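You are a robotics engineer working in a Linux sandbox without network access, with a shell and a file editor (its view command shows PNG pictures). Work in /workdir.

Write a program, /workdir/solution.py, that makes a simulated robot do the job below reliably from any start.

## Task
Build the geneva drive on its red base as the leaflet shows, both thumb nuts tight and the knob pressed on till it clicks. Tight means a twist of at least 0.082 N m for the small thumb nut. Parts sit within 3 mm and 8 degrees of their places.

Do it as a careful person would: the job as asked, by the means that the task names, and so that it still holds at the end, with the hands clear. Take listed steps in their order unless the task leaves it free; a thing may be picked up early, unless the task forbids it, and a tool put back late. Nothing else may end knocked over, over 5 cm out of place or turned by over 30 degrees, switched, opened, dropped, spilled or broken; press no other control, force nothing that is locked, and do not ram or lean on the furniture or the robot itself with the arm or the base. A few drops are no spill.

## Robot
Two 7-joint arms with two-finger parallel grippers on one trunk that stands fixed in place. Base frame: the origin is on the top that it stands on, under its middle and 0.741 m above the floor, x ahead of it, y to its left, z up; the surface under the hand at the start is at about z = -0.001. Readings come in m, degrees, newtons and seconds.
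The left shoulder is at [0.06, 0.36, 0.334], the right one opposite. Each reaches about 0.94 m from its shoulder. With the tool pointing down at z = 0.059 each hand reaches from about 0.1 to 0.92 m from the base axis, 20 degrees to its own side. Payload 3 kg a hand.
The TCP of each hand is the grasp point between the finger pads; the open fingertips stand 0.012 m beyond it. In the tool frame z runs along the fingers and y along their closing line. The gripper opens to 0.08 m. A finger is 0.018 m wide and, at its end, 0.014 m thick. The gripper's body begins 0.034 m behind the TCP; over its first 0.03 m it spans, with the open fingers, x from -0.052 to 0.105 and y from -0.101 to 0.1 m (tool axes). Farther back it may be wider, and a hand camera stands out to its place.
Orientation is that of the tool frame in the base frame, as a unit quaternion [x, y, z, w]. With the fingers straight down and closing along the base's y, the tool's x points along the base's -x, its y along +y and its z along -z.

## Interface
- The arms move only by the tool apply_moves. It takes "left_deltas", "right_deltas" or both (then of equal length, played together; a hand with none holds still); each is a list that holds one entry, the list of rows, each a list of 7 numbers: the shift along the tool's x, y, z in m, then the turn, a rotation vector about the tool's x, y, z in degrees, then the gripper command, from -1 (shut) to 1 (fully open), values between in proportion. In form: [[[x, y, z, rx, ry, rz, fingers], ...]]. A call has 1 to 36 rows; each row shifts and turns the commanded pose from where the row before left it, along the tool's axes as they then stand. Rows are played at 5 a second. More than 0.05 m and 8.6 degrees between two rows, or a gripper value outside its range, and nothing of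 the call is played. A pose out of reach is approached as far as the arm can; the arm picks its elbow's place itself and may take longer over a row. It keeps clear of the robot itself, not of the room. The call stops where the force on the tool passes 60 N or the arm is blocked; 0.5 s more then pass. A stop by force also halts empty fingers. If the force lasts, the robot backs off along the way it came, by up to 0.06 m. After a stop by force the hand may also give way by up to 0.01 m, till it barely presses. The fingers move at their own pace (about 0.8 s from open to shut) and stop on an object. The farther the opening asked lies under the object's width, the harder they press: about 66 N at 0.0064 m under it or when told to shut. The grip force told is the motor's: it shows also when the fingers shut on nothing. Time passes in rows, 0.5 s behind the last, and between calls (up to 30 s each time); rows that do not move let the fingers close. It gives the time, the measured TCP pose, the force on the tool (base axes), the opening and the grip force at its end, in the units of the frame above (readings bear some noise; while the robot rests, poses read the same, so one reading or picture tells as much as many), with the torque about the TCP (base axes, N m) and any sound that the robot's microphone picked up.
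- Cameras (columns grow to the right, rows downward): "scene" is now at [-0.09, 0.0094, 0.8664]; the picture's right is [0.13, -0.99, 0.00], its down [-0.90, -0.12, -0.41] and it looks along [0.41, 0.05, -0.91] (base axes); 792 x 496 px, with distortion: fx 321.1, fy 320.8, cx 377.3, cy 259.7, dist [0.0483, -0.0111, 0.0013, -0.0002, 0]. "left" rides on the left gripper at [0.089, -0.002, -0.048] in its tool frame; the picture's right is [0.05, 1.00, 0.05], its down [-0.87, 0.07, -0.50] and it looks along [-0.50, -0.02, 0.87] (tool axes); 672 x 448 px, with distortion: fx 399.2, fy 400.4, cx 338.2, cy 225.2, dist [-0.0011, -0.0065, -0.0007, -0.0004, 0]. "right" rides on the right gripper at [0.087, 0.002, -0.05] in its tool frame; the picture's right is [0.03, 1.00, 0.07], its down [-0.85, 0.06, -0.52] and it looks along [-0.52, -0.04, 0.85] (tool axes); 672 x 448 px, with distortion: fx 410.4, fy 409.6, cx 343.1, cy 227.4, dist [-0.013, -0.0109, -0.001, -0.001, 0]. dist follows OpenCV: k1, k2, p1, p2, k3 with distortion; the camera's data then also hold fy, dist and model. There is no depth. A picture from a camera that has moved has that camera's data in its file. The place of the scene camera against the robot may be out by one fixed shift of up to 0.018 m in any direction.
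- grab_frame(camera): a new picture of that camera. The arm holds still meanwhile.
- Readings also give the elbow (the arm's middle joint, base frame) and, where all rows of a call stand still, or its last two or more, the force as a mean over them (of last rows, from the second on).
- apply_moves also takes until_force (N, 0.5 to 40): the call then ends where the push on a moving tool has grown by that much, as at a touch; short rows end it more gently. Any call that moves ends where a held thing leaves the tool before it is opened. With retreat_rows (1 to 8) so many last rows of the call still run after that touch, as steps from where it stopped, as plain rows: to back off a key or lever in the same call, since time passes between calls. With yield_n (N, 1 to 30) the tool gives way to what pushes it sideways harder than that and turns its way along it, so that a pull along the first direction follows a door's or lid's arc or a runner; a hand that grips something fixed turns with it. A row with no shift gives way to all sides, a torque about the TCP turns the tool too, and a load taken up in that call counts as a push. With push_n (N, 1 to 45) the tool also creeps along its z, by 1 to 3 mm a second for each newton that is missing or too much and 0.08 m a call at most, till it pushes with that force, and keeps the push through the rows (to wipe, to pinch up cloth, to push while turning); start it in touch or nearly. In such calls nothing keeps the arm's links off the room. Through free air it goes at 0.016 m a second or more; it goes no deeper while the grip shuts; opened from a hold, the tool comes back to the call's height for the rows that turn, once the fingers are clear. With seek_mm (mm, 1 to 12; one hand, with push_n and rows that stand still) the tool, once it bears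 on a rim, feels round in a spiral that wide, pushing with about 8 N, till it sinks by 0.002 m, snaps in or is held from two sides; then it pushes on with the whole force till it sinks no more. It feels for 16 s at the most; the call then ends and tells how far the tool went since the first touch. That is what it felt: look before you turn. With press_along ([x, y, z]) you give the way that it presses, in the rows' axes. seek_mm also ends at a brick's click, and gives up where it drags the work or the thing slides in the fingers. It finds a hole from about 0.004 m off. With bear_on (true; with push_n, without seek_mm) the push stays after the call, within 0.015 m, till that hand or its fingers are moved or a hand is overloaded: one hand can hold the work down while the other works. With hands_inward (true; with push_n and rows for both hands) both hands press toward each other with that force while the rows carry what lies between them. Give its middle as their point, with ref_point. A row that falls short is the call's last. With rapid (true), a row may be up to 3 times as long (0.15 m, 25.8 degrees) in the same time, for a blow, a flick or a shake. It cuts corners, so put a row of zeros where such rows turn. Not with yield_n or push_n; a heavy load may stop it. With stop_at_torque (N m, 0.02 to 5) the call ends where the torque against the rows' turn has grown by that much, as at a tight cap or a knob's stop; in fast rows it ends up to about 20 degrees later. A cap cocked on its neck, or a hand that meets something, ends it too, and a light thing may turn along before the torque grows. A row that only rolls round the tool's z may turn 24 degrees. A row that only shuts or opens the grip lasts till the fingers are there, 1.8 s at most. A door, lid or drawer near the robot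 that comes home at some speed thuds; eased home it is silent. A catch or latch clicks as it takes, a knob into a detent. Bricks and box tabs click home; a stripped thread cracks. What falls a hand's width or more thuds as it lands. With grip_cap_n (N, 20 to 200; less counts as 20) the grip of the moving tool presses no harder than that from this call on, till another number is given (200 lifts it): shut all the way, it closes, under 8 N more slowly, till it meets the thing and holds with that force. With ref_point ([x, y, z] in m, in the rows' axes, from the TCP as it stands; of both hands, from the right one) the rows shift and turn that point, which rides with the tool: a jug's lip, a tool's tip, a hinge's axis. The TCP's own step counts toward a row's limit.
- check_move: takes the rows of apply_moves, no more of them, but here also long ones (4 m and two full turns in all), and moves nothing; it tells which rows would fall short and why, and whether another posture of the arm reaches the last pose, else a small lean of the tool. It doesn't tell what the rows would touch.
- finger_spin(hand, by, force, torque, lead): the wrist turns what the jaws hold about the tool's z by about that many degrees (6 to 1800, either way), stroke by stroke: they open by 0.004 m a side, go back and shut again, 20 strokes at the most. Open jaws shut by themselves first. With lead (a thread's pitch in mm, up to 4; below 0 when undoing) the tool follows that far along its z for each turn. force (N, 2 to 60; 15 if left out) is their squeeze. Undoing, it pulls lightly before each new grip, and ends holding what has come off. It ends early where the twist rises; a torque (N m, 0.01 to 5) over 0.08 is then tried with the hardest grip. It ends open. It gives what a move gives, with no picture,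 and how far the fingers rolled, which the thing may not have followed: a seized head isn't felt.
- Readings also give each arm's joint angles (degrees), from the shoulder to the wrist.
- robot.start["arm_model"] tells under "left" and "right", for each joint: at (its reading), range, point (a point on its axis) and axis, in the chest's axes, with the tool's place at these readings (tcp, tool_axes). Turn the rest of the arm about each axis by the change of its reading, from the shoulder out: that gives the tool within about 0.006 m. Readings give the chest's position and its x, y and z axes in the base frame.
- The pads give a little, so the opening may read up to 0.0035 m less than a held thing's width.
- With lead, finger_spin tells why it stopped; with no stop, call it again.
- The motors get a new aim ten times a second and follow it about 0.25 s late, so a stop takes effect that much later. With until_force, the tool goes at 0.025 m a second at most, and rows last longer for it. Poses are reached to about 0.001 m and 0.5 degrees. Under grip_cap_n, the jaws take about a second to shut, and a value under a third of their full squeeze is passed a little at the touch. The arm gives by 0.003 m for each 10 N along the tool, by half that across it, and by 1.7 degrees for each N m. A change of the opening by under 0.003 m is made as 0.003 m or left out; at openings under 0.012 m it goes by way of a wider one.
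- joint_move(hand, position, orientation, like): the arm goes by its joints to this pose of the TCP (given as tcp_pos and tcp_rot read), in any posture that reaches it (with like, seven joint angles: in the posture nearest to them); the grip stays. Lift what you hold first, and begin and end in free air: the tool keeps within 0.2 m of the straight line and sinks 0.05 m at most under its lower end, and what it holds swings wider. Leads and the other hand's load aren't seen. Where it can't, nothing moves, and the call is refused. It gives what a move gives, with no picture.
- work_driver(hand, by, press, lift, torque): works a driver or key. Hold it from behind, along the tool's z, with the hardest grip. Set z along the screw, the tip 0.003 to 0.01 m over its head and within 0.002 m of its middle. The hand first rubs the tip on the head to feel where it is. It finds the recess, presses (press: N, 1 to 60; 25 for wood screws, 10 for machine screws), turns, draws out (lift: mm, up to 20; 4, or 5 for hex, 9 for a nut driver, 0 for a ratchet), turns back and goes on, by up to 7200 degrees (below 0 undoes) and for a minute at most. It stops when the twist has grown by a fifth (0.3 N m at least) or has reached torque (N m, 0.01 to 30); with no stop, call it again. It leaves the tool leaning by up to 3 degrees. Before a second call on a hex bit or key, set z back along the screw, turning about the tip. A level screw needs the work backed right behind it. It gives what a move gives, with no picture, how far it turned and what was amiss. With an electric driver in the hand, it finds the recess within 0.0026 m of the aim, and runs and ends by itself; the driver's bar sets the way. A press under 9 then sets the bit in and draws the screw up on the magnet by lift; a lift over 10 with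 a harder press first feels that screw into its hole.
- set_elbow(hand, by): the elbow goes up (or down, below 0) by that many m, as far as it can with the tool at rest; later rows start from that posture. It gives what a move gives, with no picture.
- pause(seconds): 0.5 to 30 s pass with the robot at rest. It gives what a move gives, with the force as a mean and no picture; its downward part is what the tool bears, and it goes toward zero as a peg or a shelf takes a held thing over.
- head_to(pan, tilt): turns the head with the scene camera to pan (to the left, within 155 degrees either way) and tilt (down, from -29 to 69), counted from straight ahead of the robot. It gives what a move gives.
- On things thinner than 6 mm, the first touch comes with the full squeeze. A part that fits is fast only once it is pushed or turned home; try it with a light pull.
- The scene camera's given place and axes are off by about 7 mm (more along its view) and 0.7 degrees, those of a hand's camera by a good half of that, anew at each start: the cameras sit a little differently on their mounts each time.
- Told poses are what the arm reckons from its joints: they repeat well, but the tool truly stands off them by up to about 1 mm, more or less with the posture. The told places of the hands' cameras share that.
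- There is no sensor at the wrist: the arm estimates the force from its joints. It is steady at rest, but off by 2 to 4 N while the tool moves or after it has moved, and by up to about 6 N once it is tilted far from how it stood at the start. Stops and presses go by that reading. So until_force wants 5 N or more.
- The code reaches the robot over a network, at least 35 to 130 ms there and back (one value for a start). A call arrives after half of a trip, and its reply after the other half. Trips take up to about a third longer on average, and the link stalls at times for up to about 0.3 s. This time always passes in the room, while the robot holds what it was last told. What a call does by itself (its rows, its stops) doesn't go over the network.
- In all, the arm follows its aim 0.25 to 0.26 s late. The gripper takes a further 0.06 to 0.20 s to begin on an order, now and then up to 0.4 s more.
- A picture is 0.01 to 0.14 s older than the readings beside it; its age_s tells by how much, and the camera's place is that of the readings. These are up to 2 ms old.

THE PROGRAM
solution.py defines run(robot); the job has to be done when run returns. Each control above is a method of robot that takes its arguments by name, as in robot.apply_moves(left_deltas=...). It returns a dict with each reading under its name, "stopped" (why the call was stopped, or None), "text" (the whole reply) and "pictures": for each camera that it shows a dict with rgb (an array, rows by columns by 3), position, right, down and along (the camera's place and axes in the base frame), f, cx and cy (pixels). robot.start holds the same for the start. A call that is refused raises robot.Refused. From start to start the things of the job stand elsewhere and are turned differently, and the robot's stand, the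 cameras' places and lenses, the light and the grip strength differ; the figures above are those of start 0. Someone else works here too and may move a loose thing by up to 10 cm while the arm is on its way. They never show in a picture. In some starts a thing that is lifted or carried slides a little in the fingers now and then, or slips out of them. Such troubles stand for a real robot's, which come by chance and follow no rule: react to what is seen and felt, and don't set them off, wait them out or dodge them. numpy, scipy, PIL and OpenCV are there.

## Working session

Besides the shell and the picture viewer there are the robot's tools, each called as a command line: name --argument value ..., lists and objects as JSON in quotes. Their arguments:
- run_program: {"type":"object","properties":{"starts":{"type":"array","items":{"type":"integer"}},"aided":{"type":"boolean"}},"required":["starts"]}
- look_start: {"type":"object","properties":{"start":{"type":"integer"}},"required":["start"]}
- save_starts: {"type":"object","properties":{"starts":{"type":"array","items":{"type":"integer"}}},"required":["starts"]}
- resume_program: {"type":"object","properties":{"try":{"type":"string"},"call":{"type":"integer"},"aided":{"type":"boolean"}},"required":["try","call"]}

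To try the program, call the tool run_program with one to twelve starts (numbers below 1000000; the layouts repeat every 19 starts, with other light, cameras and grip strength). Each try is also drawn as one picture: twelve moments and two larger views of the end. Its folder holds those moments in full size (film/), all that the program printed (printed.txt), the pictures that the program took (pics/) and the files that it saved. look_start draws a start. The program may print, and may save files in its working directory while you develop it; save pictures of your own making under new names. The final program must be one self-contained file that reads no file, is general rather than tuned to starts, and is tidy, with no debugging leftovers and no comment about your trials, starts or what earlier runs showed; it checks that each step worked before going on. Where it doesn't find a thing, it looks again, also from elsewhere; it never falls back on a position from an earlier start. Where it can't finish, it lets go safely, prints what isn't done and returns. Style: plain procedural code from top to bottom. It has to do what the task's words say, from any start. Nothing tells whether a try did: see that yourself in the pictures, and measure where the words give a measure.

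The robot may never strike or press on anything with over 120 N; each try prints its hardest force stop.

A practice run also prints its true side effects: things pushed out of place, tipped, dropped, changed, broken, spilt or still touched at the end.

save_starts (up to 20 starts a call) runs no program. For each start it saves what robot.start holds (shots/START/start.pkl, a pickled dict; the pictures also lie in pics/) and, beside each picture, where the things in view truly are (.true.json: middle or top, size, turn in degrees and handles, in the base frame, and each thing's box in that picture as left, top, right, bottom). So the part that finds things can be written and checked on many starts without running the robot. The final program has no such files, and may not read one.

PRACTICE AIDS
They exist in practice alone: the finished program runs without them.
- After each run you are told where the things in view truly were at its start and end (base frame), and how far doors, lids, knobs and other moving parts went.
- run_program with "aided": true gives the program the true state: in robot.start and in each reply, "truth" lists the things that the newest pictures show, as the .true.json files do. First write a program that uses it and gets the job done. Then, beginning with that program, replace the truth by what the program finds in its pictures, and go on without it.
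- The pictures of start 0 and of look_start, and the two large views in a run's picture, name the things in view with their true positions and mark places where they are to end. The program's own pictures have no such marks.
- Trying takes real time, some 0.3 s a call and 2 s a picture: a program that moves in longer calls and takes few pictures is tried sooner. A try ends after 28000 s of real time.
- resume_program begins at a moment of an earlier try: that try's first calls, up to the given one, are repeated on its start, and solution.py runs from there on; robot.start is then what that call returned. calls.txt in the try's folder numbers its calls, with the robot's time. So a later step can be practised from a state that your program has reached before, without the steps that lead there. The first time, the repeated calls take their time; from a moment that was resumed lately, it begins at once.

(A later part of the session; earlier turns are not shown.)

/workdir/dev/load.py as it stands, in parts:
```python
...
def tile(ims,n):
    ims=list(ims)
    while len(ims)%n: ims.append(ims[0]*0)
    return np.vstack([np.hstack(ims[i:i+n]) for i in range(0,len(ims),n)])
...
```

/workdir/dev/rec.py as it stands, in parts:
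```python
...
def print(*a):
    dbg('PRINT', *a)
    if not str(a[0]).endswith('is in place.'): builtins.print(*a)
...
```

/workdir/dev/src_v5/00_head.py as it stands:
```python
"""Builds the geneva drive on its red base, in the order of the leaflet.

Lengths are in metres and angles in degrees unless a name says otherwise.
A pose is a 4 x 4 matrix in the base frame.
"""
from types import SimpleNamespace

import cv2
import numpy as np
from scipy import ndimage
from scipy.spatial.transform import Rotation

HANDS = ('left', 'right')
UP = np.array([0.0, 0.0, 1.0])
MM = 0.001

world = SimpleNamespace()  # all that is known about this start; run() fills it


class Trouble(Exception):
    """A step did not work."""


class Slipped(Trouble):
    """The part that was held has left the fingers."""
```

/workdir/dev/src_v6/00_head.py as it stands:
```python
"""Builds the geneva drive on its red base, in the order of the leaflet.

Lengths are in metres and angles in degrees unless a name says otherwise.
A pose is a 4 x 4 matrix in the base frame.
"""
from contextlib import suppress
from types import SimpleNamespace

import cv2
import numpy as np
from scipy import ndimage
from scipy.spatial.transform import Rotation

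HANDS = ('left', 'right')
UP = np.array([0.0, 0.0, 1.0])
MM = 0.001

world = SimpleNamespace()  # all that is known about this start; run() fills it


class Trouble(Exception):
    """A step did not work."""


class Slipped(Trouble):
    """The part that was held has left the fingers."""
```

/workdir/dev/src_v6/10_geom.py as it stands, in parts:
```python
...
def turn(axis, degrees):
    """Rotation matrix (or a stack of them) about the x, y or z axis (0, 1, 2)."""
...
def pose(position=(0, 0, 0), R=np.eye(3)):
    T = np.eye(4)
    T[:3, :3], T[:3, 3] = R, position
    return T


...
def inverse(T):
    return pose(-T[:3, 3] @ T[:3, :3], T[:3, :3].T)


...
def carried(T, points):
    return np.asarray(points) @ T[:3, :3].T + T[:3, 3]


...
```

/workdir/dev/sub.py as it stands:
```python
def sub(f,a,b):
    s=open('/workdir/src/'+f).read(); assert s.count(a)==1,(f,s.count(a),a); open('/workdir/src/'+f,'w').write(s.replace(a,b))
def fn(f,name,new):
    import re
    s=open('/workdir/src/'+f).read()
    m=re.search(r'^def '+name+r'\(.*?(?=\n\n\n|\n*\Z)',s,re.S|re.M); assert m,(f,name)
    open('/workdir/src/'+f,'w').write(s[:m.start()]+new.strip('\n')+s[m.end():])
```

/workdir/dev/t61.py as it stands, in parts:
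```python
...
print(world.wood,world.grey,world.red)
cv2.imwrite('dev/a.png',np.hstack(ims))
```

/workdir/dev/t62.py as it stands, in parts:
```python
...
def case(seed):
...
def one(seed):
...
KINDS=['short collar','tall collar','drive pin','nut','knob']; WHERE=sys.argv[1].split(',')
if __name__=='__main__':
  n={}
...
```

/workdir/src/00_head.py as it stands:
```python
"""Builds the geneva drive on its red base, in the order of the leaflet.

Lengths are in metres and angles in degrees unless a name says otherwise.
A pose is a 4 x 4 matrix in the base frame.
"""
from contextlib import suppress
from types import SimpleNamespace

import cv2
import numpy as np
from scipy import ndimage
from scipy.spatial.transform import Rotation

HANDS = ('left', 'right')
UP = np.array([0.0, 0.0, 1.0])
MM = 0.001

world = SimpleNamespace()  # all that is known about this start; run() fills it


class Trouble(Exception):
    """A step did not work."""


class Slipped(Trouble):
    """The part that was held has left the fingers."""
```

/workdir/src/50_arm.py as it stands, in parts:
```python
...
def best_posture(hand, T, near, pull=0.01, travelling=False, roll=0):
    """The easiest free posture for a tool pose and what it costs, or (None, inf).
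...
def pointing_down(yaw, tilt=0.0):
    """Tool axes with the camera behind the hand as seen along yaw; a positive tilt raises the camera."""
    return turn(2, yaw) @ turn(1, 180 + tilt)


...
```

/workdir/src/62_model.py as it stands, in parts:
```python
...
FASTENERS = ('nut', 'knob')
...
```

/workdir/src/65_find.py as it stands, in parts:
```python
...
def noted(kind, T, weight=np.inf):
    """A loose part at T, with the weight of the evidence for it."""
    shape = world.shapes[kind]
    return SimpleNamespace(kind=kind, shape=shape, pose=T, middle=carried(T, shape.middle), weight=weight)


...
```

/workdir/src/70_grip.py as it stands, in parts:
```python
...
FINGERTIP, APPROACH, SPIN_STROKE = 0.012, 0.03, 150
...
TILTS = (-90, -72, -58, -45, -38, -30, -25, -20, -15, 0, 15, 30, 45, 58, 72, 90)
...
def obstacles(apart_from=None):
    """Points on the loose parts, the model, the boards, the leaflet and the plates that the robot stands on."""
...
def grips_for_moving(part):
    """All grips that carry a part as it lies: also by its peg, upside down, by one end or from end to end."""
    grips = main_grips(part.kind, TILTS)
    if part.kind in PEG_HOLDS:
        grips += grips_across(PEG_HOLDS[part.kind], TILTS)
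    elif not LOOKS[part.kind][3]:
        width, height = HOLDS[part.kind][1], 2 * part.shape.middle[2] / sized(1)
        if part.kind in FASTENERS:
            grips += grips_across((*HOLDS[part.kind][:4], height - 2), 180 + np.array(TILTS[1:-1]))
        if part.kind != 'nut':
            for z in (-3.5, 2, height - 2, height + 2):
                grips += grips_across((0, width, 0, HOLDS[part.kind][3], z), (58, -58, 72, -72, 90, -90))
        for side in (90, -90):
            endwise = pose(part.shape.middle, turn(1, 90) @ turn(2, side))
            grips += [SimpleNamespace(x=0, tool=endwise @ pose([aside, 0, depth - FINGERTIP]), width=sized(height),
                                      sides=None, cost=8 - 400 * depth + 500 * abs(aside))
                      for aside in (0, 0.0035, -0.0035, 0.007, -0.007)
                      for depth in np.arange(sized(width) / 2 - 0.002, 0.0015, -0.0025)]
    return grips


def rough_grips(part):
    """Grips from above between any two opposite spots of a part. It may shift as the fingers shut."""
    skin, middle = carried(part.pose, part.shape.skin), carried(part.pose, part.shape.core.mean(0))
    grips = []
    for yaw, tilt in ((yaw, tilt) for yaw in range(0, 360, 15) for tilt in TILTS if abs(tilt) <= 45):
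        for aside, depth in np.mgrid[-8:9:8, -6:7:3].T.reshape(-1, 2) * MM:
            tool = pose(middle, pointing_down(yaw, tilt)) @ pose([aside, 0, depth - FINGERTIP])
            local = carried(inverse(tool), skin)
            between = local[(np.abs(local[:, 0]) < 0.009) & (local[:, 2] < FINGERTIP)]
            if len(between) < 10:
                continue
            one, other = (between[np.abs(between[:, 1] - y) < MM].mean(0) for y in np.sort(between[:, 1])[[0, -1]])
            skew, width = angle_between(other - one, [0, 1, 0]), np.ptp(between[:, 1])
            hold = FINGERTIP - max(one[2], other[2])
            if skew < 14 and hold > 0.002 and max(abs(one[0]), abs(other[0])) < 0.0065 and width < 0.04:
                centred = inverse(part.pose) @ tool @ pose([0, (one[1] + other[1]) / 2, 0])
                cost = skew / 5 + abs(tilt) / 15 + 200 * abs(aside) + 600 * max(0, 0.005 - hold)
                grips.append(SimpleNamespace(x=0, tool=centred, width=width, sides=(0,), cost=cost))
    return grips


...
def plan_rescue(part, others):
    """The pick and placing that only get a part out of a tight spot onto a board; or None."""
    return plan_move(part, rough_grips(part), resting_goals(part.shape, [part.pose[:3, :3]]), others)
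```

```bash
cd /workdir && cat > /tmp/e5.py <<'E'
exec(open('dev/sub.py').read())
sub('70_grip.py', """            hold = FINGERTIP - max(one[2], other[2])
            if skew < 14 and hold > 0.002 and max(abs(one[0]), abs(other[0])) < 0.0065 and width < 0.04:
                centred = inverse(part.pose) @ tool @ pose([0, (one[1] + other[1]) / 2, 0])
                cost = skew / 5 + abs(tilt) / 15 + 200 * abs(aside) + 600 * max(0, 0.005 - hold)
""", """            hold = FINGERTIP - max(one[2], other[2])
            if skew < 65 and hold > 0.002 and width < 0.04:
                centred = inverse(part.pose) @ tool @ pose([0, (one[1] + other[1]) / 2, 0])
                shifts = skew > 14 or max(abs(one[0]), abs(other[0])) > 0.0065
                cost = 10 * shifts + skew / 5 + abs(tilt) / 15 + 200 * abs(aside) + 600 * max(0, 0.005 - hold)
""")
E
python3 /tmp/e5.py; timeout 570 python3 dev/t62.py leaflet,base,board,plate "[6,8,10,15,19,33,38,39,40,45,52,68,71,78,87,89,1,9,63]" v
```

```text
6 228 drive pin board tilt 90 yaw 45 at [ 0.19 -0.29] ['RNone'] 2s
8 230 tall collar leaflet tilt 90 yaw 14 at [0.48 0.08] ['RNone'] 10s
10 230 knob base tilt 88 yaw -36 at [ 0.39 -0.09] ['RNone'] 10s
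15 233 nut board tilt 180 yaw -74 at [0.01 0.18] ['RNone'] 6s
19 229 drive pin base tilt 90 yaw -68 at [0.43 0.05] ['RNone'] 2s
33 232 drive pin base tilt 90 yaw 2 at [0.35 0.15] ['RNone'] 2s
38 224 drive pin base tilt 90 yaw -42 at [0.43 0.16] ['RNone'] 3s
39 233 drive pin leaflet tilt 90 yaw 20 at [0.36 0.14] ['RNone'] 2s
40 229 nut leaflet tilt 180 yaw -69 at [0.46 0.09] ['RNone'] 11s
45 233 drive pin board tilt 90 yaw 22 at [ 0.35 -0.4 ] ['RNone'] 2s
52 233 nut base tilt 90 yaw -88 at [0.13 0.  ] ['RNone'] 18s
68 228 drive pin board tilt 90 yaw -45 at [0.42 0.25] ['Rl0>90', 'l45>15'] 5s
71 233 tall collar base tilt 90 yaw -41 at [ 0.12 -0.05] ['RNone'] 11s
78 230 drive pin leaflet tilt 90 yaw 31 at [ 0.43 -0.12] ['RNone'] 2s
87 229 drive pin leaflet tilt 90 yaw 83 at [ 0.5  -0.01] ['RNone'] 3s
89 232 drive pin base tilt 90 yaw -83 at [0.24 0.11] ['RNone'] 2s
1 228 drive pin plate tilt 90 yaw 72 at [0.17 0.34] ['RNone'] 2s
9 225 knob plate tilt 88 yaw 10 at [0.18 0.4 ] ['Rl20>88', 'l18>15'] 11s
63 228 drive pin plate tilt 90 yaw -88 at [0.17 0.29] ['RNone'] 2s
{'board': [3, 1], 'leaflet': [5, 0], 'base': [7, 0], 'plate': [2, 1]}
```

```bash
cd /workdir && cat > dev/t63.py <<'E'
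exec(open('/workdir/dev/t62.py').read().split("if __name__")[0])
ims=[]
_c,_w=hand_is_clear,way_down; N={}
def hand_is_clear(*a):
    r=_c(*a); N['clear']+=bool(r); N['all']+=1; return r
def way_down(hand,T,above,near,roll=0):
    r=_w(hand,T,above,near,roll); N['way']+=r[0] is not None; N['low']+=best_posture(hand,T,near)[0] is not None; return r
for seed in eval(sys.argv[2]):
    run,kind,where,tilt,R,T,step=case(seed); part=noted(kind,T); N.update(all=0,clear=0,low=0,way=0)
    o=obstacles(part); plan_rescue(part,o); print(seed,kind,where,N)
    im=np.full((300,300,3),255,np.uint8)
    for P,col in ((o[np.argsort(o[:,2])],None),(carried(T,part.shape.skin),(0,0,255))):
        for p in P:
            q=(p-part.middle)*1000; h=int(np.clip((p[2]-world.table)*3000,0,255))
            cv2.circle(im,(int(150-q[1]),int(150-q[0])),1,col or (h,200-h*3//4,0),-1)
    for s in (.36,-.36): q=(np.array([.06,s,0])-part.middle)*1000; cv2.circle(im,(int(150-q[1]),int(150-q[0])),85,(0,0,0),1)
    q=-part.middle*1000; cv2.circle(im,(int(150-q[1]),int(150-q[0])),60,(0,0,0),1)
    cv2.putText(im,str(seed),(5,20),0,0.7,(0,0,0),2); im[:,:2]=0; im[:2]=0; ims.append(im)
cv2.imwrite('dev/a.png',tile(ims,5))
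E
python3 dev/t63.py leaflet,base,board,plate "[6,8,10,19,33,38,39,40,45,52,71,78,87,89,63]"
```

```text
6 drive pin board {'all': 8134, 'clear': 24, 'low': 0, 'way': 0}
8 tall collar leaflet {'all': 12643, 'clear': 75, 'low': 0, 'way': 0}
10 knob base {'all': 9798, 'clear': 0, 'low': 0, 'way': 0}
19 drive pin base {'all': 8268, 'clear': 1, 'low': 0, 'way': 0}
33 drive pin base {'all': 8268, 'clear': 0, 'low': 0, 'way': 0}
38 drive pin base {'all': 8366, 'clear': 30, 'low': 0, 'way': 0}
39 drive pin leaflet {'all': 8622, 'clear': 0, 'low': 0, 'way': 0}
40 nut leaflet {'all': 11568, 'clear': 0, 'low': 0, 'way': 0}
45 drive pin board {'all': 8530, 'clear': 4, 'low': 2, 'way': 0}
52 nut base {'all': 12430, 'clear': 492, 'low': 22, 'way': 0}
71 tall collar base {'all': 12312, 'clear': 400, 'low': 0, 'way': 0}
78 drive pin leaflet {'all': 8190, 'clear': 0, 'low': 0, 'way': 0}
87 drive pin leaflet {'all': 8532, 'clear': 2, 'low': 0, 'way': 0}
89 drive pin base {'all': 8372, 'clear': 4, 'low': 0, 'way': 0}
63 drive pin plate {'all': 7690, 'clear': 250, 'low': 0, 'way': 0}
```

View /workdir/dev/a.png

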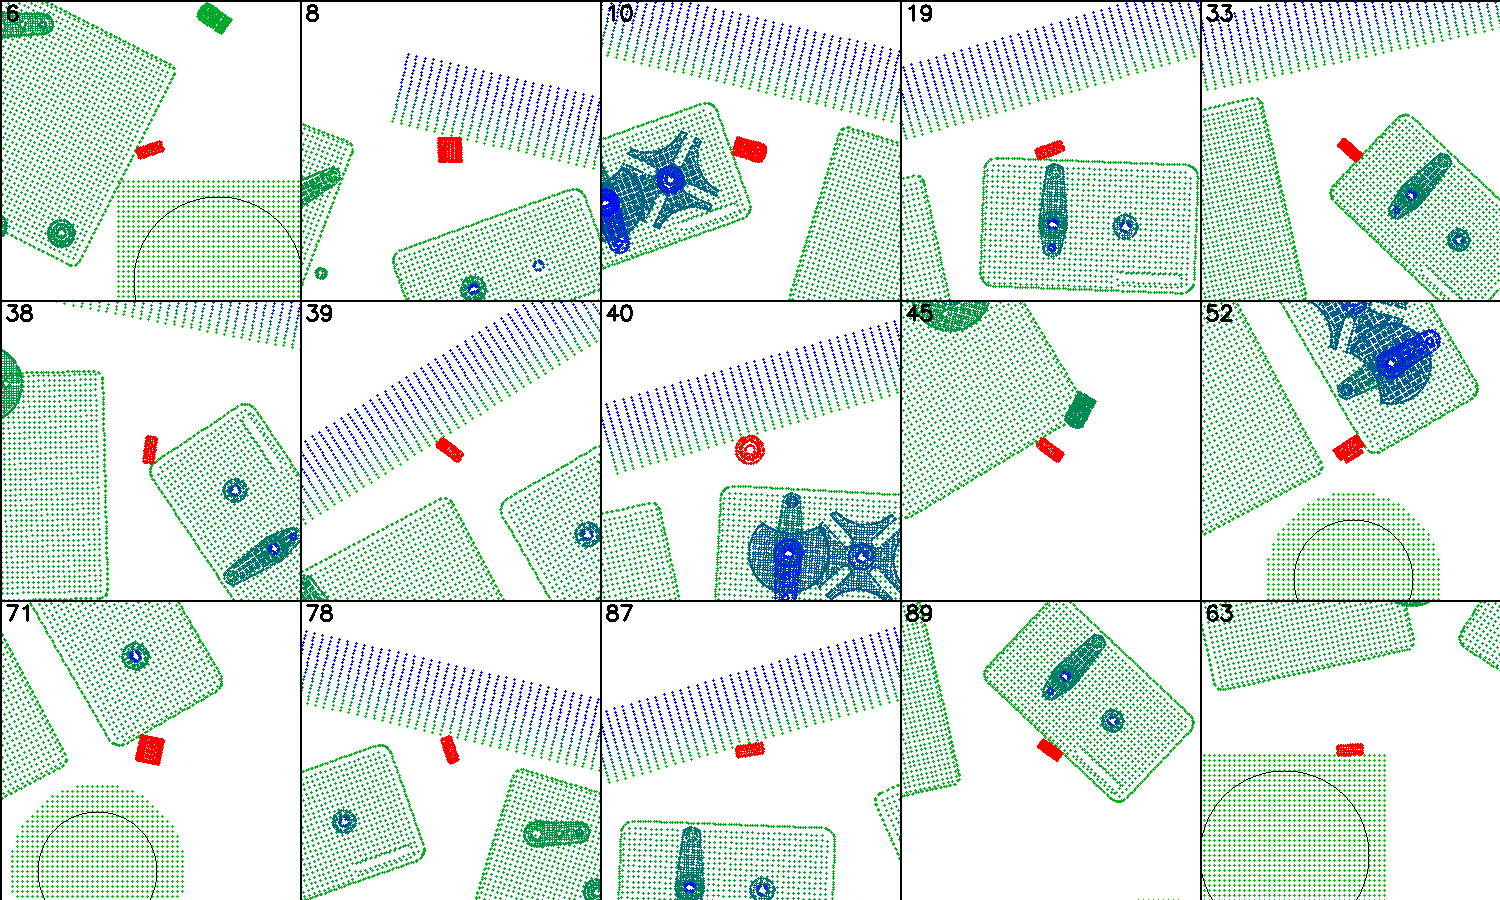

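```bash
cd /workdir && cat > /tmp/e6.py <<'E'
exec(open('dev/sub.py').read())
sub('70_grip.py', """        for aside, depth in np.mgrid[-8:9:8, -6:7:3].T.reshape(-1, 2) * MM:
            tool = pose(middle, pointing_down(yaw, tilt)) @ pose([aside, 0, depth - FINGERTIP])
""", """        lowest = skin[:, 2].min() - middle[2] + 0.0015 + 0.009 * abs(np.sin(np.radians(tilt)))
        heights = np.unique(np.maximum(np.arange(-6, 7, 3) * MM, lowest))
        for aside, height in product(np.arange(-12, 13, 6) * MM, heights):
            tool = pose(middle + turn(2, yaw) @ [aside, 0, height], pointing_down(yaw, tilt)) @ pose(-FINGERTIP * UP)
""")
sub('70_grip.py', "for yaw, tilt in ((yaw, tilt) for yaw in range(0, 360, 15) for tilt in TILTS if abs(tilt) <= 45):", "for yaw, tilt in product(range(0, 360, 10), (-45, -35, -25, -12, 0, 12, 25, 35, 45)):")
sub('00_head.py', "from types import", "from itertools import product\nfrom types import")
E
python3 /tmp/e6.py; timeout 570 python3 dev/t62.py leaflet,base,board,plate "[6,8,10,15,19,33,38,39,40,45,52,68,71,78,87,89,1,9,63]" v
```

```text
6 228 drive pin board tilt 90 yaw 45 at [ 0.19 -0.29] ['Rl12>90', 'l45>15'] 8s
8 230 tall collar leaflet tilt 90 yaw 14 at [0.48 0.08] ['RNone'] 18s
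10 230 knob base tilt 88 yaw -36 at [ 0.39 -0.09] ['RNone'] 21s
15 233 nut board tilt 180 yaw -74 at [0.01 0.18] ['Rl25>180', 'r25>105'] 30s
19 229 drive pin base tilt 90 yaw -68 at [0.43 0.05] ['RNone'] 5s
33 232 drive pin base tilt 90 yaw 2 at [0.35 0.15] ['Rr35>90', 'l32>15'] 8s
38 224 drive pin base tilt 90 yaw -42 at [0.43 0.16] ['Rr12>90', 'l45>seat'] 3s
39 233 drive pin leaflet tilt 90 yaw 20 at [0.36 0.14] ['Rr12>90', 'r45>15'] 8s
40 229 nut leaflet tilt 180 yaw -69 at [0.46 0.09] ['RNone'] 22s
45 233 drive pin board tilt 90 yaw 22 at [ 0.35 -0.4 ] ['Rr12>90', 'r0>90'] 17s
52 233 nut base tilt 90 yaw -88 at [0.13 0.  ] ['RNone'] 40s
68 228 drive pin board tilt 90 yaw -45 at [0.42 0.25] ['Rl0>90', 'l45>15'] 6s
71 233 tall collar base tilt 90 yaw -41 at [ 0.12 -0.05] ['RNone'] 21s
78 230 drive pin leaflet tilt 90 yaw 31 at [ 0.43 -0.12] ['Rl35>90', 'r45>seat'] 4s
87 229 drive pin leaflet tilt 90 yaw 83 at [ 0.5  -0.01] ['RNone'] 6s
89 232 drive pin base tilt 90 yaw -83 at [0.24 0.11] ['RNone'] 4s
1 228 drive pin plate tilt 90 yaw 72 at [0.17 0.34] ['RNone'] 5s
9 225 knob plate tilt 88 yaw 10 at [0.18 0.4 ] ['RNone'] 9s
63 228 drive pin plate tilt 90 yaw -88 at [0.17 0.29] ['RNone'] 5s
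{'board': [0, 4], 'leaflet': [3, 2], 'base': [5, 2], 'plate': [3, 0]}
```

```bash
cd /workdir && python3 - <<'E'
import glob,re
for f in sorted(glob.glob('runs/0[23]*/debug.txt')):
    L=open(f).read().split('\n')
    for i,l in enumerate(L):
        if 'EXC' in l and 'slipped' in l:
            j=max(k for k in range(i) if 'taken gap' in L[k]); c=max(k for k in range(i) if '] close ' in L[k])
            t=lambda s:int(re.search(r' t(\d+)',s)[1]); n=lambda s:int(re.search(r'\[(\d+)',s)[1])
            nxt=next((x for x in L[i:] if '] close ' in x and 'array' in x or 'is in place' in x),'')
            g=lambda s:re.sub(r'\.\d+|\s+(?=[-\d])','',' '.join(re.findall(r"array\((.*?)\), 'lean', (\d+)",s)[0])) if 'array' in s else s[-30:]
            print(f.split('/')[1],re.search(r'EXC (\w+) the (.*) slipped',l).groups(),'dt',t(l)-t(L[j]),'calls',n(l)-n(L[j]),g(L[c]),'->',g(nxt))
E
```

```text
022_start89 ('apply_moves', 'star wheel') dt 42 calls 27 [257,-274,22]0 -> [256,-274,22 ]0
023_start102 ('joint_move', 'short collar') dt 4 calls 2 [293,454,8]90 -> [253,513,3 ]0Traceback (most recent call last):
  File "<stdin>", line 6, in <module>
ValueError: max() iterable argument is empty
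```

```bash
cd /workdir && cat > dev/t64.py <<'E'
import glob,re
for f in sorted(glob.glob('runs/0[2-9]*/debug.txt')):
    L=open(f).read().split('\n')
    for i,l in enumerate(L):
        if 'EXC' in l and 'slipped' in l:
          try:
            j=max(k for k in range(i) if 'taken gap' in L[k]); c=max(k for k in range(i) if '] close ' in L[k])
            t=lambda s:int(re.search(r' t(\d+)',s)[1]); n=lambda s:int(re.search(r'\[(\d+)',s)[1])
            nxt=next((x for x in L[i:] if '] close ' in x and 'array' in x or 'is in place' in x),'')
            g=lambda s:re.sub(r'\.\d+|\s+(?=[-\d])','',' '.join(re.findall(r"array\((.*?)\), 'lean', (\d+)",s)[0])) if 'array' in s else s[-30:]
            print(f.split('/')[1],*re.search(r'EXC (\w+) the (.*) slipped',l).groups(),'dt',t(l)-t(L[j]),'calls',n(l)-n(L[j]),g(L[c]),'->',g(nxt))
          except ValueError: pass
E
python3 dev/t64.py
```

```text
022_start89 apply_moves star wheel dt 42 calls 27 [257,-274,22]0 -> [256,-274,22 ]0
023_start102 joint_move short collar dt 4 calls 2 [293,454,8]90 -> [253,513,3 ]0
023_start93 apply_moves drive arm dt 83 calls 55 [317,311,23]0 -> [311,313,23]0
023_start93 apply_moves star wheel dt 54 calls 35 [336,-151,13]0 -> [335,-151 ,13]0
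023_start93 apply_moves star wheel dt 84 calls 56 [335,-151 ,13]0 -> [334,-150,13]0
028_start102 apply_moves nut dt 2 calls 1 [430,-289,16]0 -> [430,-291,16]0
028_start99 joint_move knob dt 2 calls 2 [384,-263,14]88 -> [364,-203,14]88
031_start112 joint_move nut dt 3 calls 2 [317,407,10]0 -> [493,305,-2.  ]0
032_start120 apply_moves crank dt 1 calls 1 [389,-197,18]0 -> [370,-201,18]0
032_start120 apply_moves knob dt 1 calls 1 [416.  ,-235,17]88 -> [423,-234,23 ]0
032_start121 apply_moves tall collar dt 1 calls 1 [224,318 ,8]0 -> [230,259,8]0
032_start122 joint_move knob dt 6 calls 3 [366,275,16]88 -> [340,111,5]88
034_start206 joint_move lock cam dt 3 calls 2 [518,257,13]0 -> [489,189,13]0
035_start210 apply_moves lock cam dt 1 calls 1 [201,338,14]0 -> [201,338,14]0
035_start212 joint_move tall collar dt 3 calls 2 [337,406,19]0 -> [373,335,19]0
035_start214 apply_moves drive arm dt 2 calls 1 [372,-298,33]0 -> [373,-300,33]0
035_start214 joint_move crank dt 3 calls 2 [208,267,22]0 -> [284,237,17]16
035_start216 apply_moves lock cam dt 1 calls 1 [454,382,20 ]0 -> [464,383,19]17
035_start216 joint_move star wheel dt 3 calls 2 [232,-202,19]0 -> [353,-42,16]11
039_start222 apply_moves crank dt 1 calls 1 [344,-312,23]0 -> [340,-313,23]0
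039_start222 joint_move crank dt 3 calls 2 [340,-313,23]0 -> [342,-311,23]0
039_start225 apply_moves tall collar dt 2 calls 1 [395,207,13]0 -> [394,207,13]0
039_start226 joint_move drive pin dt 3 calls 3 [362,208,4]0 -> [513,107,-3]90
039_start228 apply_moves short collar dt 1 calls 1 [250,400,19]0 -> [250,400 ,18]0
039_start228 apply_moves star wheel dt 1 calls 1 [223,-88,22]0 -> [223 ,-87,22]0
039_start229 apply_moves nut dt 2 calls 1 [410,-179,12]0 -> [421,-274,12]0
039_start230 joint_move tall collar dt 3 calls 2 [463,377,13]0 -> [475,237,13 ]0
039_start231 apply_moves nut dt 2 calls 1 [382,344,16]0 -> [423 ,346,16]180
```

```bash
cd /workdir && cat > /tmp/e7.py <<'E'
exec(open('dev/sub.py').read())
sub('70_grip.py', "        if part.kind in FASTENERS:\n            grips +=", "        if part.kind == 'nut':\n            grips +=")
sub('70_grip.py', "        if part.kind != 'nut':\n", "        else:\n")
E
python3 /tmp/e7.py; grep -n -A44 "^def grips_for_moving" src/70_grip.py; dev/mk.sh rec
```

```text
73:def grips_for_moving(part):
74-    """All grips that carry a part as it lies: also by its peg, upside down, by one end or from end to end."""
75-    grips = main_grips(part.kind, TILTS)
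76-    if part.kind in PEG_HOLDS:
77-        grips += grips_across(PEG_HOLDS[part.kind], TILTS)
78-    elif not LOOKS[part.kind][3]:
79-        width, height = HOLDS[part.kind][1], 2 * part.shape.middle[2] / sized(1)
80-        if part.kind == 'nut':
81-            grips += grips_across((*HOLDS[part.kind][:4], height - 2), 180 + np.array(TILTS[1:-1]))
82-        else:
83-            for z in (-3.5, 2, height - 2, height + 2):
84-                grips += grips_across((0, width, 0, HOLDS[part.kind][3], z), (58, -58, 72, -72, 90, -90))
85-        for side in (90, -90):
86-            endwise = pose(part.shape.middle, turn(1, 90) @ turn(2, side))
87-            grips += [SimpleNamespace(x=0, tool=endwise @ pose([aside, 0, depth - FINGERTIP]), width=sized(height),
88-                                      sides=None, cost=8 - 400 * depth + 500 * abs(aside))
89-                      for aside in (0, 0.0035, -0.0035, 0.007, -0.007)
90-                      for depth in np.arange(sized(width) / 2 - 0.002, 0.0015, -0.0025)]
91-    return grips
92-
93-
94-def rough_grips(part):
95-    """Grips from above between any two opposite spots of a part. It may shift as the fingers shut."""
96-    skin, middle = carried(part.pose, part.shape.skin), carried(part.pose, part.shape.core.mean(0))
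97-    grips = []
98-    for yaw, tilt in product(range(0, 360, 10), (-45, -35, -25, -12, 0, 12, 25, 35, 45)):
99-        lowest = skin[:, 2].min() - middle[2] + 0.0015 + 0.009 * abs(np.sin(np.radians(tilt)))
100-        heights = np.unique(np.maximum(np.arange(-6, 7, 3) * MM, lowest))
101-        for aside, height in product(np.arange(-12, 13, 6) * MM, heights):
102-            tool = pose(middle + turn(2, yaw) @ [aside, 0, height], pointing_down(yaw, tilt)) @ pose(-FINGERTIP * UP)
103-            local = carried(inverse(tool), skin)
104-            between = local[(np.abs(local[:, 0]) < 0.009) & (local[:, 2] < FINGERTIP)]
105-            if len(between) < 10:
106-                continue
107-            one, other = (between[np.abs(between[:, 1] - y) < MM].mean(0) for y in np.sort(between[:, 1])[[0, -1]])
108-            skew, width = angle_between(other - one, [0, 1, 0]), np.ptp(between[:, 1])
109-            hold = FINGERTIP - max(one[2], other[2])
110-            if skew < 65 and hold > 0.002 and width < 0.04:
111-                centred = inverse(part.pose) @ tool @ pose([0, (one[1] + other[1]) / 2, 0])
112-                shifts = skew > 14 or max(abs(one[0]), abs(other[0])) > 0.0065
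113-                cost = 10 * shifts + skew / 5 + abs(tilt) / 15 + 200 * abs(aside) + 600 * max(0, 0.005 - hold)
114-                grips.append(SimpleNamespace(x=0, tool=centred, width=width, sides=(0,), cost=cost))
115-    return grips
116-
117-
2136 solution.py
```

run_program --starts '[226,227,231,232,234,235,236,237]'

```text
start 226: the program ran to its end; ended at 958 s after 455 calls; force stops 0; side effects: none; picture: runs/040_start226/film.png
truly, at the start (base frame, m): model base middle [0.348, 0.019, 0.03], turned 174.0 degrees; short collar middle [0.372, -0.274, 0.009], turned -120.0 degrees; tall collar middle [0.368, 0.365, 0.015], turned 162.0 degrees; drive arm middle [0.255, 0.304, 0.023], turned -16.0 degrees; drive pin middle [0.363, 0.209, 0.003], turned -156.0 degrees; lock cam middle [0.264, 0.376, 0.014], turned 110.0 degrees; star wheel middle [0.336, -0.151, 0.013], turned -84.0 degrees; blue crank middle [0.411, -0.164, 0.013], turned -74.0 degrees; small thumb nut middle [0.201, -0.27, 0.003], turned 84.0 degrees; small thumb nut middle [0.317, 0.408, 0.011], turned 10.0 degrees; crank knob middle [0.446, -0.285, 0.012], turned -38.0 degrees; geneva drive leaflet middle [0.62, 0.01, 0.123], turned -94.0 degrees; star board middle [0.348, -0.211, -0.003], turned -98.0 degrees; cam board middle [0.35, 0.347, -0.003], turned -86.0 degrees
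truly, at the end (base frame, m): model base middle [0.347, 0.019, 0.03], turned 174.0 degrees; drive arm middle [0.381, 0.002, 0.038], turned -94.0 degrees; drive pin middle [0.379, -0.034, 0.032], turned 179.0 degrees; lock cam middle [0.383, 0.021, 0.039], turned -95.0 degrees; star wheel middle [0.313, 0.022, 0.039], turned -96.0 degrees; blue crank middle [0.384, 0.036, 0.06], turned -96.0 degrees; small thumb nut middle [0.382, 0.015, 0.07], turned 42.0 degrees; small thumb nut middle [0.313, 0.022, 0.058], turned -77.0 degrees; crank knob middle [0.387, 0.059, 0.075], turned 38.0 degrees
joint_move was refused: it found no way there; nothing moved
The geneva drive is built.

start 227: the program ran to its end; ended at 1073 s after 468 calls; force stops 0; side effects: none; picture: runs/040_start227/film.png
truly, at the start (base frame, m): model base middle [0.267, 0.106, 0.033], turned -76.0 degrees; short collar middle [0.282, -0.086, 0.012], turned 10.0 degrees; tall collar middle [0.211, -0.235, 0.017], turned -21.0 degrees; drive arm middle [0.226, -0.162, 0.026], turned 59.0 degrees; drive pin middle [0.392, -0.258, 0.018], turned 126.0 degrees; lock cam middle [0.354, -0.121, 0.017], turned -118.0 degrees; star wheel middle [0.289, 0.389, 0.016], turned -12.0 degrees; blue crank middle [0.386, 0.426, 0.016], turned -14.0 degrees; small thumb nut middle [0.387, 0.379, 0.014], turned 71.0 degrees; small thumb nut middle [0.441, -0.204, 0.002], turned 106.0 degrees; crank knob middle [0.268, -0.268, 0.015], turned -33.0 degrees; geneva drive leaflet middle [0.583, 0.193, 0.126], turned -89.0 degrees; cam board middle [0.289, -0.173, -0.001], turned -95.0 degrees; star board middle [0.336, 0.356, -0.001], turned -95.0 degrees
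truly, at the end (base frame, m): model base middle [0.267, 0.107, 0.033], turned -77.0 degrees; drive arm middle [0.272, 0.144, 0.041], turned 13.0 degrees; drive pin middle [0.307, 0.152, 0.035], turned 146.0 degrees; lock cam middle [0.254, 0.14, 0.042], turned 14.0 degrees; star wheel middle [0.275, 0.073, 0.042], turned 13.0 degrees; blue crank middle [0.239, 0.136, 0.063], turned 14.0 degrees; small thumb nut middle [0.259, 0.141, 0.073], turned -60.0 degrees; small thumb nut middle [0.275, 0.073, 0.061], turned 35.0 degrees; crank knob middle [0.216, 0.13, 0.078], turned 98.0 degrees
The geneva drive is built.

start 231: the program ran to its end; ended at 1073 s after 453 calls; force stops 0; side effects: none; picture: runs/040_start231/film.png
truly, at the start (base frame, m): model base middle [0.33, -0.011, 0.035], turned -173.0 degrees; short collar middle [0.38, 0.4, 0.014], turned 34.0 degrees; tall collar middle [0.338, 0.406, 0.019], turned -1.0 degrees; drive arm middle [0.249, 0.321, 0.028], turned -175.0 degrees; drive pin middle [0.386, 0.197, 0.009], turned 164.0 degrees; lock cam middle [0.248, 0.2, 0.017], turned -156.0 degrees; star wheel middle [0.267, -0.133, 0.017], turned -173.0 degrees; blue crank middle [0.257, -0.297, 0.018], turned 89.0 degrees; small thumb nut middle [0.452, -0.296, 0.008], turned -163.0 degrees; small thumb nut middle [0.365, -0.249, 0.017], turned -103.0 degrees; crank knob middle [0.273, -0.205, 0.017], turned 149.0 degrees; geneva drive leaflet middle [0.595, -0.014, 0.129], turned -88.0 degrees; star board middle [0.327, -0.241, 0.002], turned -93.0 degrees; cam board middle [0.326, 0.317, 0.002], turned -82.0 degrees
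truly, at the end (base frame, m): model base middle [0.329, -0.01, 0.035], turned -173.0 degrees; drive arm middle [0.364, -0.019, 0.042], turned -83.0 degrees; drive pin middle [0.368, -0.053, 0.036], turned 121.0 degrees; lock cam middle [0.362, -0.001, 0.043], turned -84.0 degrees; star wheel middle [0.296, -0.015, 0.043], turned -173.0 degrees; blue crank middle [0.36, 0.013, 0.063], turned -84.0 degrees; small thumb nut middle [0.296, -0.015, 0.061], turned -118.0 degrees; small thumb nut middle [0.362, -0.006, 0.072], turned 28.0 degrees; crank knob middle [0.357, 0.036, 0.077], turned 14.0 degrees
The geneva drive is built.

start 232: the program ran to its end; ended at 1020 s after 422 calls; force stops 0; side effects: none; picture: runs/040_start232/film.png
truly, at the start (base frame, m): model base middle [0.286, 0.069, 0.03], turned -134.0 degrees; short collar middle [0.181, 0.298, 0.011], turned 12.0 degrees; tall collar middle [0.175, 0.231, 0.004], turned -102.0 degrees; drive arm middle [0.32, 0.245, 0.024], turned 129.0 degrees; drive pin middle [0.264, 0.192, 0.005], turned 91.0 degrees; lock cam middle [0.252, 0.412, 0.014], turned 50.0 degrees; star wheel middle [0.296, -0.166, 0.014], turned 125.0 degrees; blue crank middle [0.482, -0.169, 0.014], turned 91.0 degrees; small thumb nut middle [0.282, -0.263, 0.005], turned -138.0 degrees; small thumb nut middle [0.442, -0.258, 0.013], turned 170.0 degrees; crank knob middle [0.387, -0.262, 0.014], turned 21.0 degrees; geneva drive leaflet middle [0.534, 0.204, 0.126], turned -76.0 degrees; star board middle [0.4, -0.224, -0.001], turned -79.0 degrees
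truly, at the end (base frame, m): model base middle [0.286, 0.071, 0.03], turned -134.0 degrees; tall collar middle [0.264, 0.047, 0.018], turned -96.0 degrees; drive arm middle [0.318, 0.086, 0.037], turned -43.0 degrees; drive pin middle [0.342, 0.063, 0.032], turned 35.0 degrees; lock cam middle [0.305, 0.098, 0.038], turned -45.0 degrees; star wheel middle [0.264, 0.047, 0.038], turned 136.0 degrees; blue crank middle [0.295, 0.107, 0.058], turned -43.0 degrees; small thumb nut middle [0.264, 0.047, 0.056], turned 157.0 degrees; small thumb nut middle [0.309, 0.094, 0.067], turned -30.0 degrees; crank knob middle [0.279, 0.122, 0.072], turned 98.0 degrees
The geneva drive is built.

start 234: the program ran to its end; ended at 1082 s after 466 calls; force stops 0; side effects: none; picture: runs/040_start234/film.png
truly, at the start (base frame, m): model base middle [0.339, 0.085, 0.036], turned 8.0 degrees; short collar middle [0.328, -0.261, 0.014], turned 45.0 degrees; tall collar middle [0.29, 0.329, 0.02], turned 157.0 degrees; drive arm middle [0.421, 0.282, 0.029], turned 130.0 degrees; drive pin middle [0.303, 0.172, 0.009], turned -76.0 degrees; lock cam middle [0.327, 0.389, 0.019], turned 130.0 degrees; star wheel middle [0.425, -0.332, 0.018], turned 32.0 degrees; blue crank middle [0.39, -0.198, 0.018], turned -33.0 degrees; small thumb nut middle [0.411, 0.206, 0.017], turned 30.0 degrees; small thumb nut middle [0.206, -0.371, 0.017], turned -29.0 degrees; crank knob middle [0.416, -0.236, 0.018], turned 96.0 degrees; cam board middle [0.319, 0.295, 0.002], turned -90.0 degrees; geneva drive leaflet middle [0.577, 0.047, 0.129], turned -87.0 degrees; star board middle [0.32, -0.285, 0.002], turned -96.0 degrees
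truly, at the end (base frame, m): model base middle [0.336, 0.084, 0.036], turned 8.0 degrees; drive arm middle [0.3, 0.092, 0.043], turned 97.0 degrees; drive pin middle [0.295, 0.127, 0.037], turned -75.0 degrees; lock cam middle [0.302, 0.073, 0.044], turned 98.0 degrees; star wheel middle [0.371, 0.088, 0.044], turned 98.0 degrees; blue crank middle [0.304, 0.058, 0.065], turned 96.0 degrees; small thumb nut middle [0.371, 0.088, 0.063], turned -140.0 degrees; small thumb nut middle [0.302, 0.079, 0.075], turned 97.0 degrees; crank knob middle [0.307, 0.035, 0.08], turned -42.0 degrees
The geneva drive is built.

start 235: the program ran to its end; ended at 1386 s after 598 calls; force stops 0; side effects: none; picture: runs/040_start235/film.png
truly, at the start (base frame, m): model base middle [0.313, 0.089, 0.036], turned 81.0 degrees; short collar middle [0.294, 0.454, 0.009], turned -3.0 degrees; tall collar middle [0.225, 0.319, 0.009], turned 150.0 degrees; drive arm middle [0.286, 0.259, 0.029], turned -136.0 degrees; drive pin middle [0.452, 0.23, 0.01], turned 146.0 degrees; lock cam middle [0.454, 0.382, 0.02], turned 27.0 degrees; star wheel middle [0.231, -0.203, 0.019], turned -62.0 degrees; blue crank middle [0.415, -0.156, 0.019], turned 111.0 degrees; small thumb nut middle [0.431, -0.289, 0.018], turned 109.0 degrees; small thumb nut middle [0.313, -0.26, 0.018], turned -106.0 degrees; crank knob middle [0.218, -0.305, 0.007], turned 57.0 degrees; geneva drive leaflet middle [0.59, 0.013, 0.13], turned -85.0 degrees; star board middle [0.345, -0.239, 0.004], turned -67.0 degrees; cam board middle [0.353, 0.339, 0.004], turned -89.0 degrees
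truly, at the end (base frame, m): model base middle [0.313, 0.088, 0.036], turned 81.0 degrees; drive arm middle [0.295, 0.057, 0.043], turned 172.0 degrees; drive pin middle [0.261, 0.062, 0.038], turned 112.0 degrees; lock cam middle [0.313, 0.055, 0.044], turned 171.0 degrees; star wheel middle [0.318, 0.121, 0.044], turned -9.0 degrees; blue crank middle [0.327, 0.052, 0.064], turned 171.0 degrees; small thumb nut middle [0.307, 0.056, 0.074], turned 95.0 degrees; small thumb nut middle [0.318, 0.121, 0.063], turned 54.0 degrees; crank knob middle [0.349, 0.049, 0.079], turned 178.0 degrees
the tall collar slipped out of the fingers
the tall collar is no longer where it was
the fingers do not get round the tall collar
the right arm finds no free way
the right arm finds no free way
the right arm finds no free way
the right arm finds no free way
the right arm does not get there
the right arm finds no free way
the right arm finds no free way
the right arm finds no free way
the right arm finds no free way
the right arm does not get there
the right arm finds no free way
the right arm finds no free way
the right arm finds no free way
the right arm finds no free way
the right arm does not get there
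the right arm finds no free way
the right arm finds no free way
the right arm finds no free way
the right arm finds no free way
the right arm does not get there
the right arm finds no free way
the right arm finds no free way
the right arm finds no free way
the right arm finds no free way
the right arm does not get there
the right arm finds no free way
the right arm finds no free way
the right arm finds no free way
the right arm finds no free way
the right arm does not get there
The geneva drive is built.

start 236: the program ran to its end; ended at 1031 s after 471 calls; force stops 0; side effects: none; picture: runs/040_start236/film.png
truly, at the start (base frame, m): model base middle [0.281, -0.081, 0.033], turned 24.0 degrees; short collar middle [0.252, 0.209, 0.014], turned 48.0 degrees; tall collar middle [0.221, 0.316, 0.008], turned 21.0 degrees; drive arm middle [0.332, 0.109, 0.015], turned -170.0 degrees; drive pin middle [0.366, 0.335, 0.008], turned -16.0 degrees; lock cam middle [0.38, 0.204, 0.018], turned 37.0 degrees; star wheel middle [0.27, -0.236, 0.017], turned -131.0 degrees; blue crank middle [0.4, -0.279, 0.017], turned 141.0 degrees; small thumb nut middle [0.345, -0.408, 0.016], turned -137.0 degrees; small thumb nut middle [0.404, -0.403, 0.016], turned 13.0 degrees; crank knob middle [0.349, -0.214, 0.005], turned 15.0 degrees; geneva drive leaflet middle [0.607, -0.071, 0.129], turned -84.0 degrees; star board middle [0.369, -0.321, 0.002], turned -89.0 degrees; cam board middle [0.304, 0.22, 0.002], turned -84.0 degrees
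truly, at the end (base frame, m): model base middle [0.279, -0.081, 0.033], turned 24.0 degrees; short collar middle [0.25, -0.093, 0.015], turned 34.0 degrees; tall collar middle [0.308, -0.068, 0.021], turned 52.0 degrees; drive arm middle [0.246, -0.082, 0.04], turned 113.0 degrees; drive pin middle [0.233, -0.053, 0.034], turned -76.0 degrees; lock cam middle [0.252, -0.098, 0.04], turned 113.0 degrees; star wheel middle [0.308, -0.068, 0.04], turned -156.0 degrees; blue crank middle [0.258, -0.111, 0.06], turned 114.0 degrees; small thumb nut middle [0.308, -0.068, 0.058], turned 160.0 degrees; small thumb nut middle [0.25, -0.094, 0.069], turned -77.0 degrees; crank knob middle [0.266, -0.13, 0.073], turned 114.0 degrees
The geneva drive is built.

start 237: the program ran to its end; ended at 951 s after 388 calls; force stops 0; side effects: none; picture: runs/040_start237/film.png
truly, at the start (base frame, m): model base middle [0.288, -0.01, 0.04], turned -180.0 degrees; short collar middle [0.388, 0.308, 0.017], turned 62.0 degrees; tall collar middle [0.227, 0.301, 0.023], turned 145.0 degrees; drive arm middle [0.317, 0.16, 0.032], turned 112.0 degrees; drive pin middle [0.262, 0.138, 0.024], turned 121.0 degrees; lock cam middle [0.393, 0.232, 0.023], turned -94.0 degrees; star wheel middle [0.288, -0.285, 0.022], turned 80.0 degrees; blue crank middle [0.357, -0.356, 0.022], turned 82.0 degrees; small thumb nut middle [0.466, -0.21, 0.02], turned 173.0 degrees; small thumb nut middle [0.385, -0.224, 0.02], turned 171.0 degrees; crank knob middle [0.498, -0.248, 0.007], turned 29.0 degrees; geneva drive leaflet middle [0.606, 0.04, 0.131], turned -82.0 degrees; star board middle [0.378, -0.318, 0.005], turned -79.0 degrees; cam board middle [0.31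, 0.236, 0.005], turned -83.0 degrees
truly, at the end (base frame, m): model base middle [0.288, -0.009, 0.04], turned -180.0 degrees; drive arm middle [0.324, -0.023, 0.047], turned -89.0 degrees; drive pin middle [0.325, -0.061, 0.041], turned 114.0 degrees; lock cam middle [0.324, -0.004, 0.048], turned -91.0 degrees; star wheel middle [0.252, -0.01, 0.048], turned -180.0 degrees; blue crank middle [0.324, 0.012, 0.071], turned -89.0 degrees; small thumb nut middle [0.251, -0.01, 0.069], turned 101.0 degrees; small thumb nut middle [0.324, -0.009, 0.081], turned -116.0 degrees; crank knob middle [0.324, 0.036, 0.086], turned -50.0 degrees
The geneva drive is built.
```

```bash
cd /workdir; grep "close nut\|take nut\|set_down" runs/040_start227/debug.txt | cut -c1-170 | tail -9; echo; sed -n '/short collar is in place/,/tall collar is in place/p' runs/040_start235/debug.txt | grep -v "no free way\|taken gap\|on_post\| model " | cut -c1-210 | head -60
```

```text
[245 t368 v55] take nut left tilt 0 w 26.4 cost 0.7 [ -7.   1.   3. 168.  -0.  11.  25.]
[308 t631 v60] close nut ('nut', array([ 440.73, -204.29,    1.08]), 'lean', 180, 'weight', 298)
[308 t631 v60] take nut left tilt 155 w 26.4 cost 5.7 [  49.   45.    0.   89.   30.   55. -121.]
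[323 t666 v61] set_down [ 0.35 -0.16  0.02] 105
[336 t683 v64] close nut ('nut', array([ 349.17, -155.96,   18.39]), 'lean', 90, 'weight', 155)
[336 t683 v64] take nut right tilt -45 w 26.4 cost 5.3 [ 50.  19.   1. 138. -32.  64. -17.]
[351 t709 v65] set_down [ 0.27 -0.11  0.01] 15
[366 t732 v68] close nut ('nut', array([ 273.7 , -111.61,   13.3 ]), 'lean', 0, 'weight', 280)
[366 t732 v68] take nut left tilt 0 w 26.4 cost 1.0 [ 66.  21.  -0. 133.   0.  25. -67.]

[98 t163 v26] PRINT The short collar is in place.
[108 t177 v28] close tall collar ('tall collar', array([224.65, 318.57,   9.06]), 'lean', 0, 'weight', 365)
[108 t177 v28] take tall collar right tilt -15 w 21.4 cost 2.6 [ 34.  63.  52.  84. -36.  58. -87.]
[114 t187 v29]     take share 0.83 [ 0.03  0.25 -0.1 ]
[118 t193 v29] EXC apply_moves the tall collar slipped out of the fingers stopped in row 5 (right hand): the held thing left the tool; the commanded pose is now the measured one None
[118 t193 v29] PRINT the tall collar slipped out of the fingers
[134 t211 v36] survey [0.23 0.32 0.09] [('lock cam', [454.0, 383.0, 21.0], 1018), ('drive pin', [452.0, 230.0, 10.0], 47), ('tall collar', [227.0, 310.0, 9.0], 387), ('drive arm', [287.0, 259.0, 29.0], 740)]
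[141 t226 v38] close tall collar ('tall collar', array([226.71, 310.  ,   8.93]), 'lean', 0, 'weight', 95)
[141 t226 v38] take tall collar right tilt -15 w 21.4 cost 2.8 [ 33.  63.  52.  85. -37.  59. -91.]
[148 t236 v39]     take share 0.06 [-0.43 -0.19  0.03]
[148 t236 v39] PRINT the tall collar is no longer where it was
[165 t254 v44] close tall collar None
[177 t270 v48] survey [0.23 0.31 0.01] [('lock cam', [454.0, 383.0, 21.0], 1018), ('drive pin', [452.0, 230.0, 10.0], 47), ('tall collar', [176.0, 386.0, 9.0], 483), ('drive arm', [286.0, 259.0, 29.0], 754)]
[184 t284 v50] close tall collar ('tall collar', array([175.95, 386.42,   8.97]), 'lean', 0, 'weight', 252)
[184 t284 v50] take tall collar right tilt -30 w 21.4 cost 10.4 [ 33.  86.  75.  68. -51.  67. -75.]
[190 t297 v51]     take share 0.73 [-0.74  0.39 -0.11]
[192 t300 v51]     SHORT t of reach, approached as far as the arm can: row 8 (row 8: the arm would meet the robot's body; short by 0.004 m and 0.0 degrees) [39.2, 85.3, 63.1, 64.9, -41.6, 59.0, -80.0]
[192 t300 v51] PRINT the fingers do not get round the tall collar
[193 t302 v51]     SHORT  out of reach, approached as far as the arm can: row 4 (row 4: the arm would meet the other arm; short by 0.014 m and 0.0 degrees) [44.1, 71.0, 48.6, 69.4, -19.3, 55.4, -86.6]
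[195 t303 v52]     SHORT  out of reach, approached as far as the arm can: row 1 (row 1: the arm would meet the other arm; short by 0.012 m and 0.0 degrees) [44.1, 71.0, 48.6, 69.3, -19.3, 55.4, -86.6]
[210 t325 v56] close tall collar ('tall collar', array([175.88, 386.41,   8.92]), 'lean', 0, 'weight', 279)
[210 t325 v56] RESCUE True
[210 t325 v56] take tall collar right tilt -25 w 19.0 cost 20.7 [-150.  -95.  -95.   71.  -71.   72.  -63.]
[210 t325 v56] PRINT the right arm does not get there
[227 t378 v61] close tall collar ('tall collar', array([175.92, 386.51,   9.13]), 'lean', 0, 'weight', 263)
[227 t378 v61] RESCUE True
[227 t378 v61] take tall collar right tilt -25 w 19.0 cost 20.8 [-150.  -95.  -95.   71.  -71.   72.  -63.]
[227 t378 v61] PRINT the right arm does not get there
[243 t432 v66] close tall collar ('tall collar', array([175.77, 386.45,   9.09]), 'lean', 0, 'weight', 268)
[243 t432 v66] take tall collar right tilt -30 w 21.4 cost 13.4 [-141.  -96.  -90.   55.  -65.   83.  -85.]
[243 t432 v66] PRINT the right arm does not get there
[259 t468 v71] close tall collar ('tall collar', array([175.9 , 386.39,   9.  ]), 'lean', 0, 'weight', 272)
[259 t468 v71] RESCUE True
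[259 t468 v71] take tall collar right tilt -25 w 19.0 cost 20.7 [-150.  -95.  -95.   71.  -71.   72.  -63.]
[259 t468 v71] PRINT the right arm does not get there
[276 t521 v76] close tall collar ('tall collar', array([176.07, 386.52,   9.06]), 'lean', 0, 'weight', 268)
[276 t521 v76] take tall collar right tilt -30 w 21.4 cost 10.4 [-144.  -95.  -93.   61.  -63.   78.  -79.]
[276 t521 v76] PRINT the right arm does not get there
[292 t557 v81] close tall collar ('tall collar', array([175.92, 386.54,   8.93]), 'lean', 0, 'weight', 276)
[292 t557 v81] RESCUE True
[292 t557 v81] take tall collar right tilt -25 w 19.0 cost 20.2 [-150.  -95.  -94.   71.  -71.   72.  -63.]
[292 t557 v81] PRINT the right arm does not get there
[309 t612 v86] close tall collar ('tall collar', array([175.91, 386.56,   9.03]), 'lean', 0, 'weight', 278)
[309 t612 v86] take tall collar right tilt -30 w 21.4 cost 13.2 [ 39.  96.  91.  55. -66.  84. -85.]
[315 t626 v87]     take share 0.73 [-0.31  0.12 -0.17]
[325 t639 v88]     held [0.77, 0.77] [ 0.04 -0.16 -0.16] [ 0.1  -0.07  0.03] gap 20.2
[326 t641 v88]     lower to [325.88 115.51  39.38]
[327 t646 v88]     lowered True [-0.08  0.19 14.62]
[332 t650 v90] PRINT The tall collar is in place.
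```

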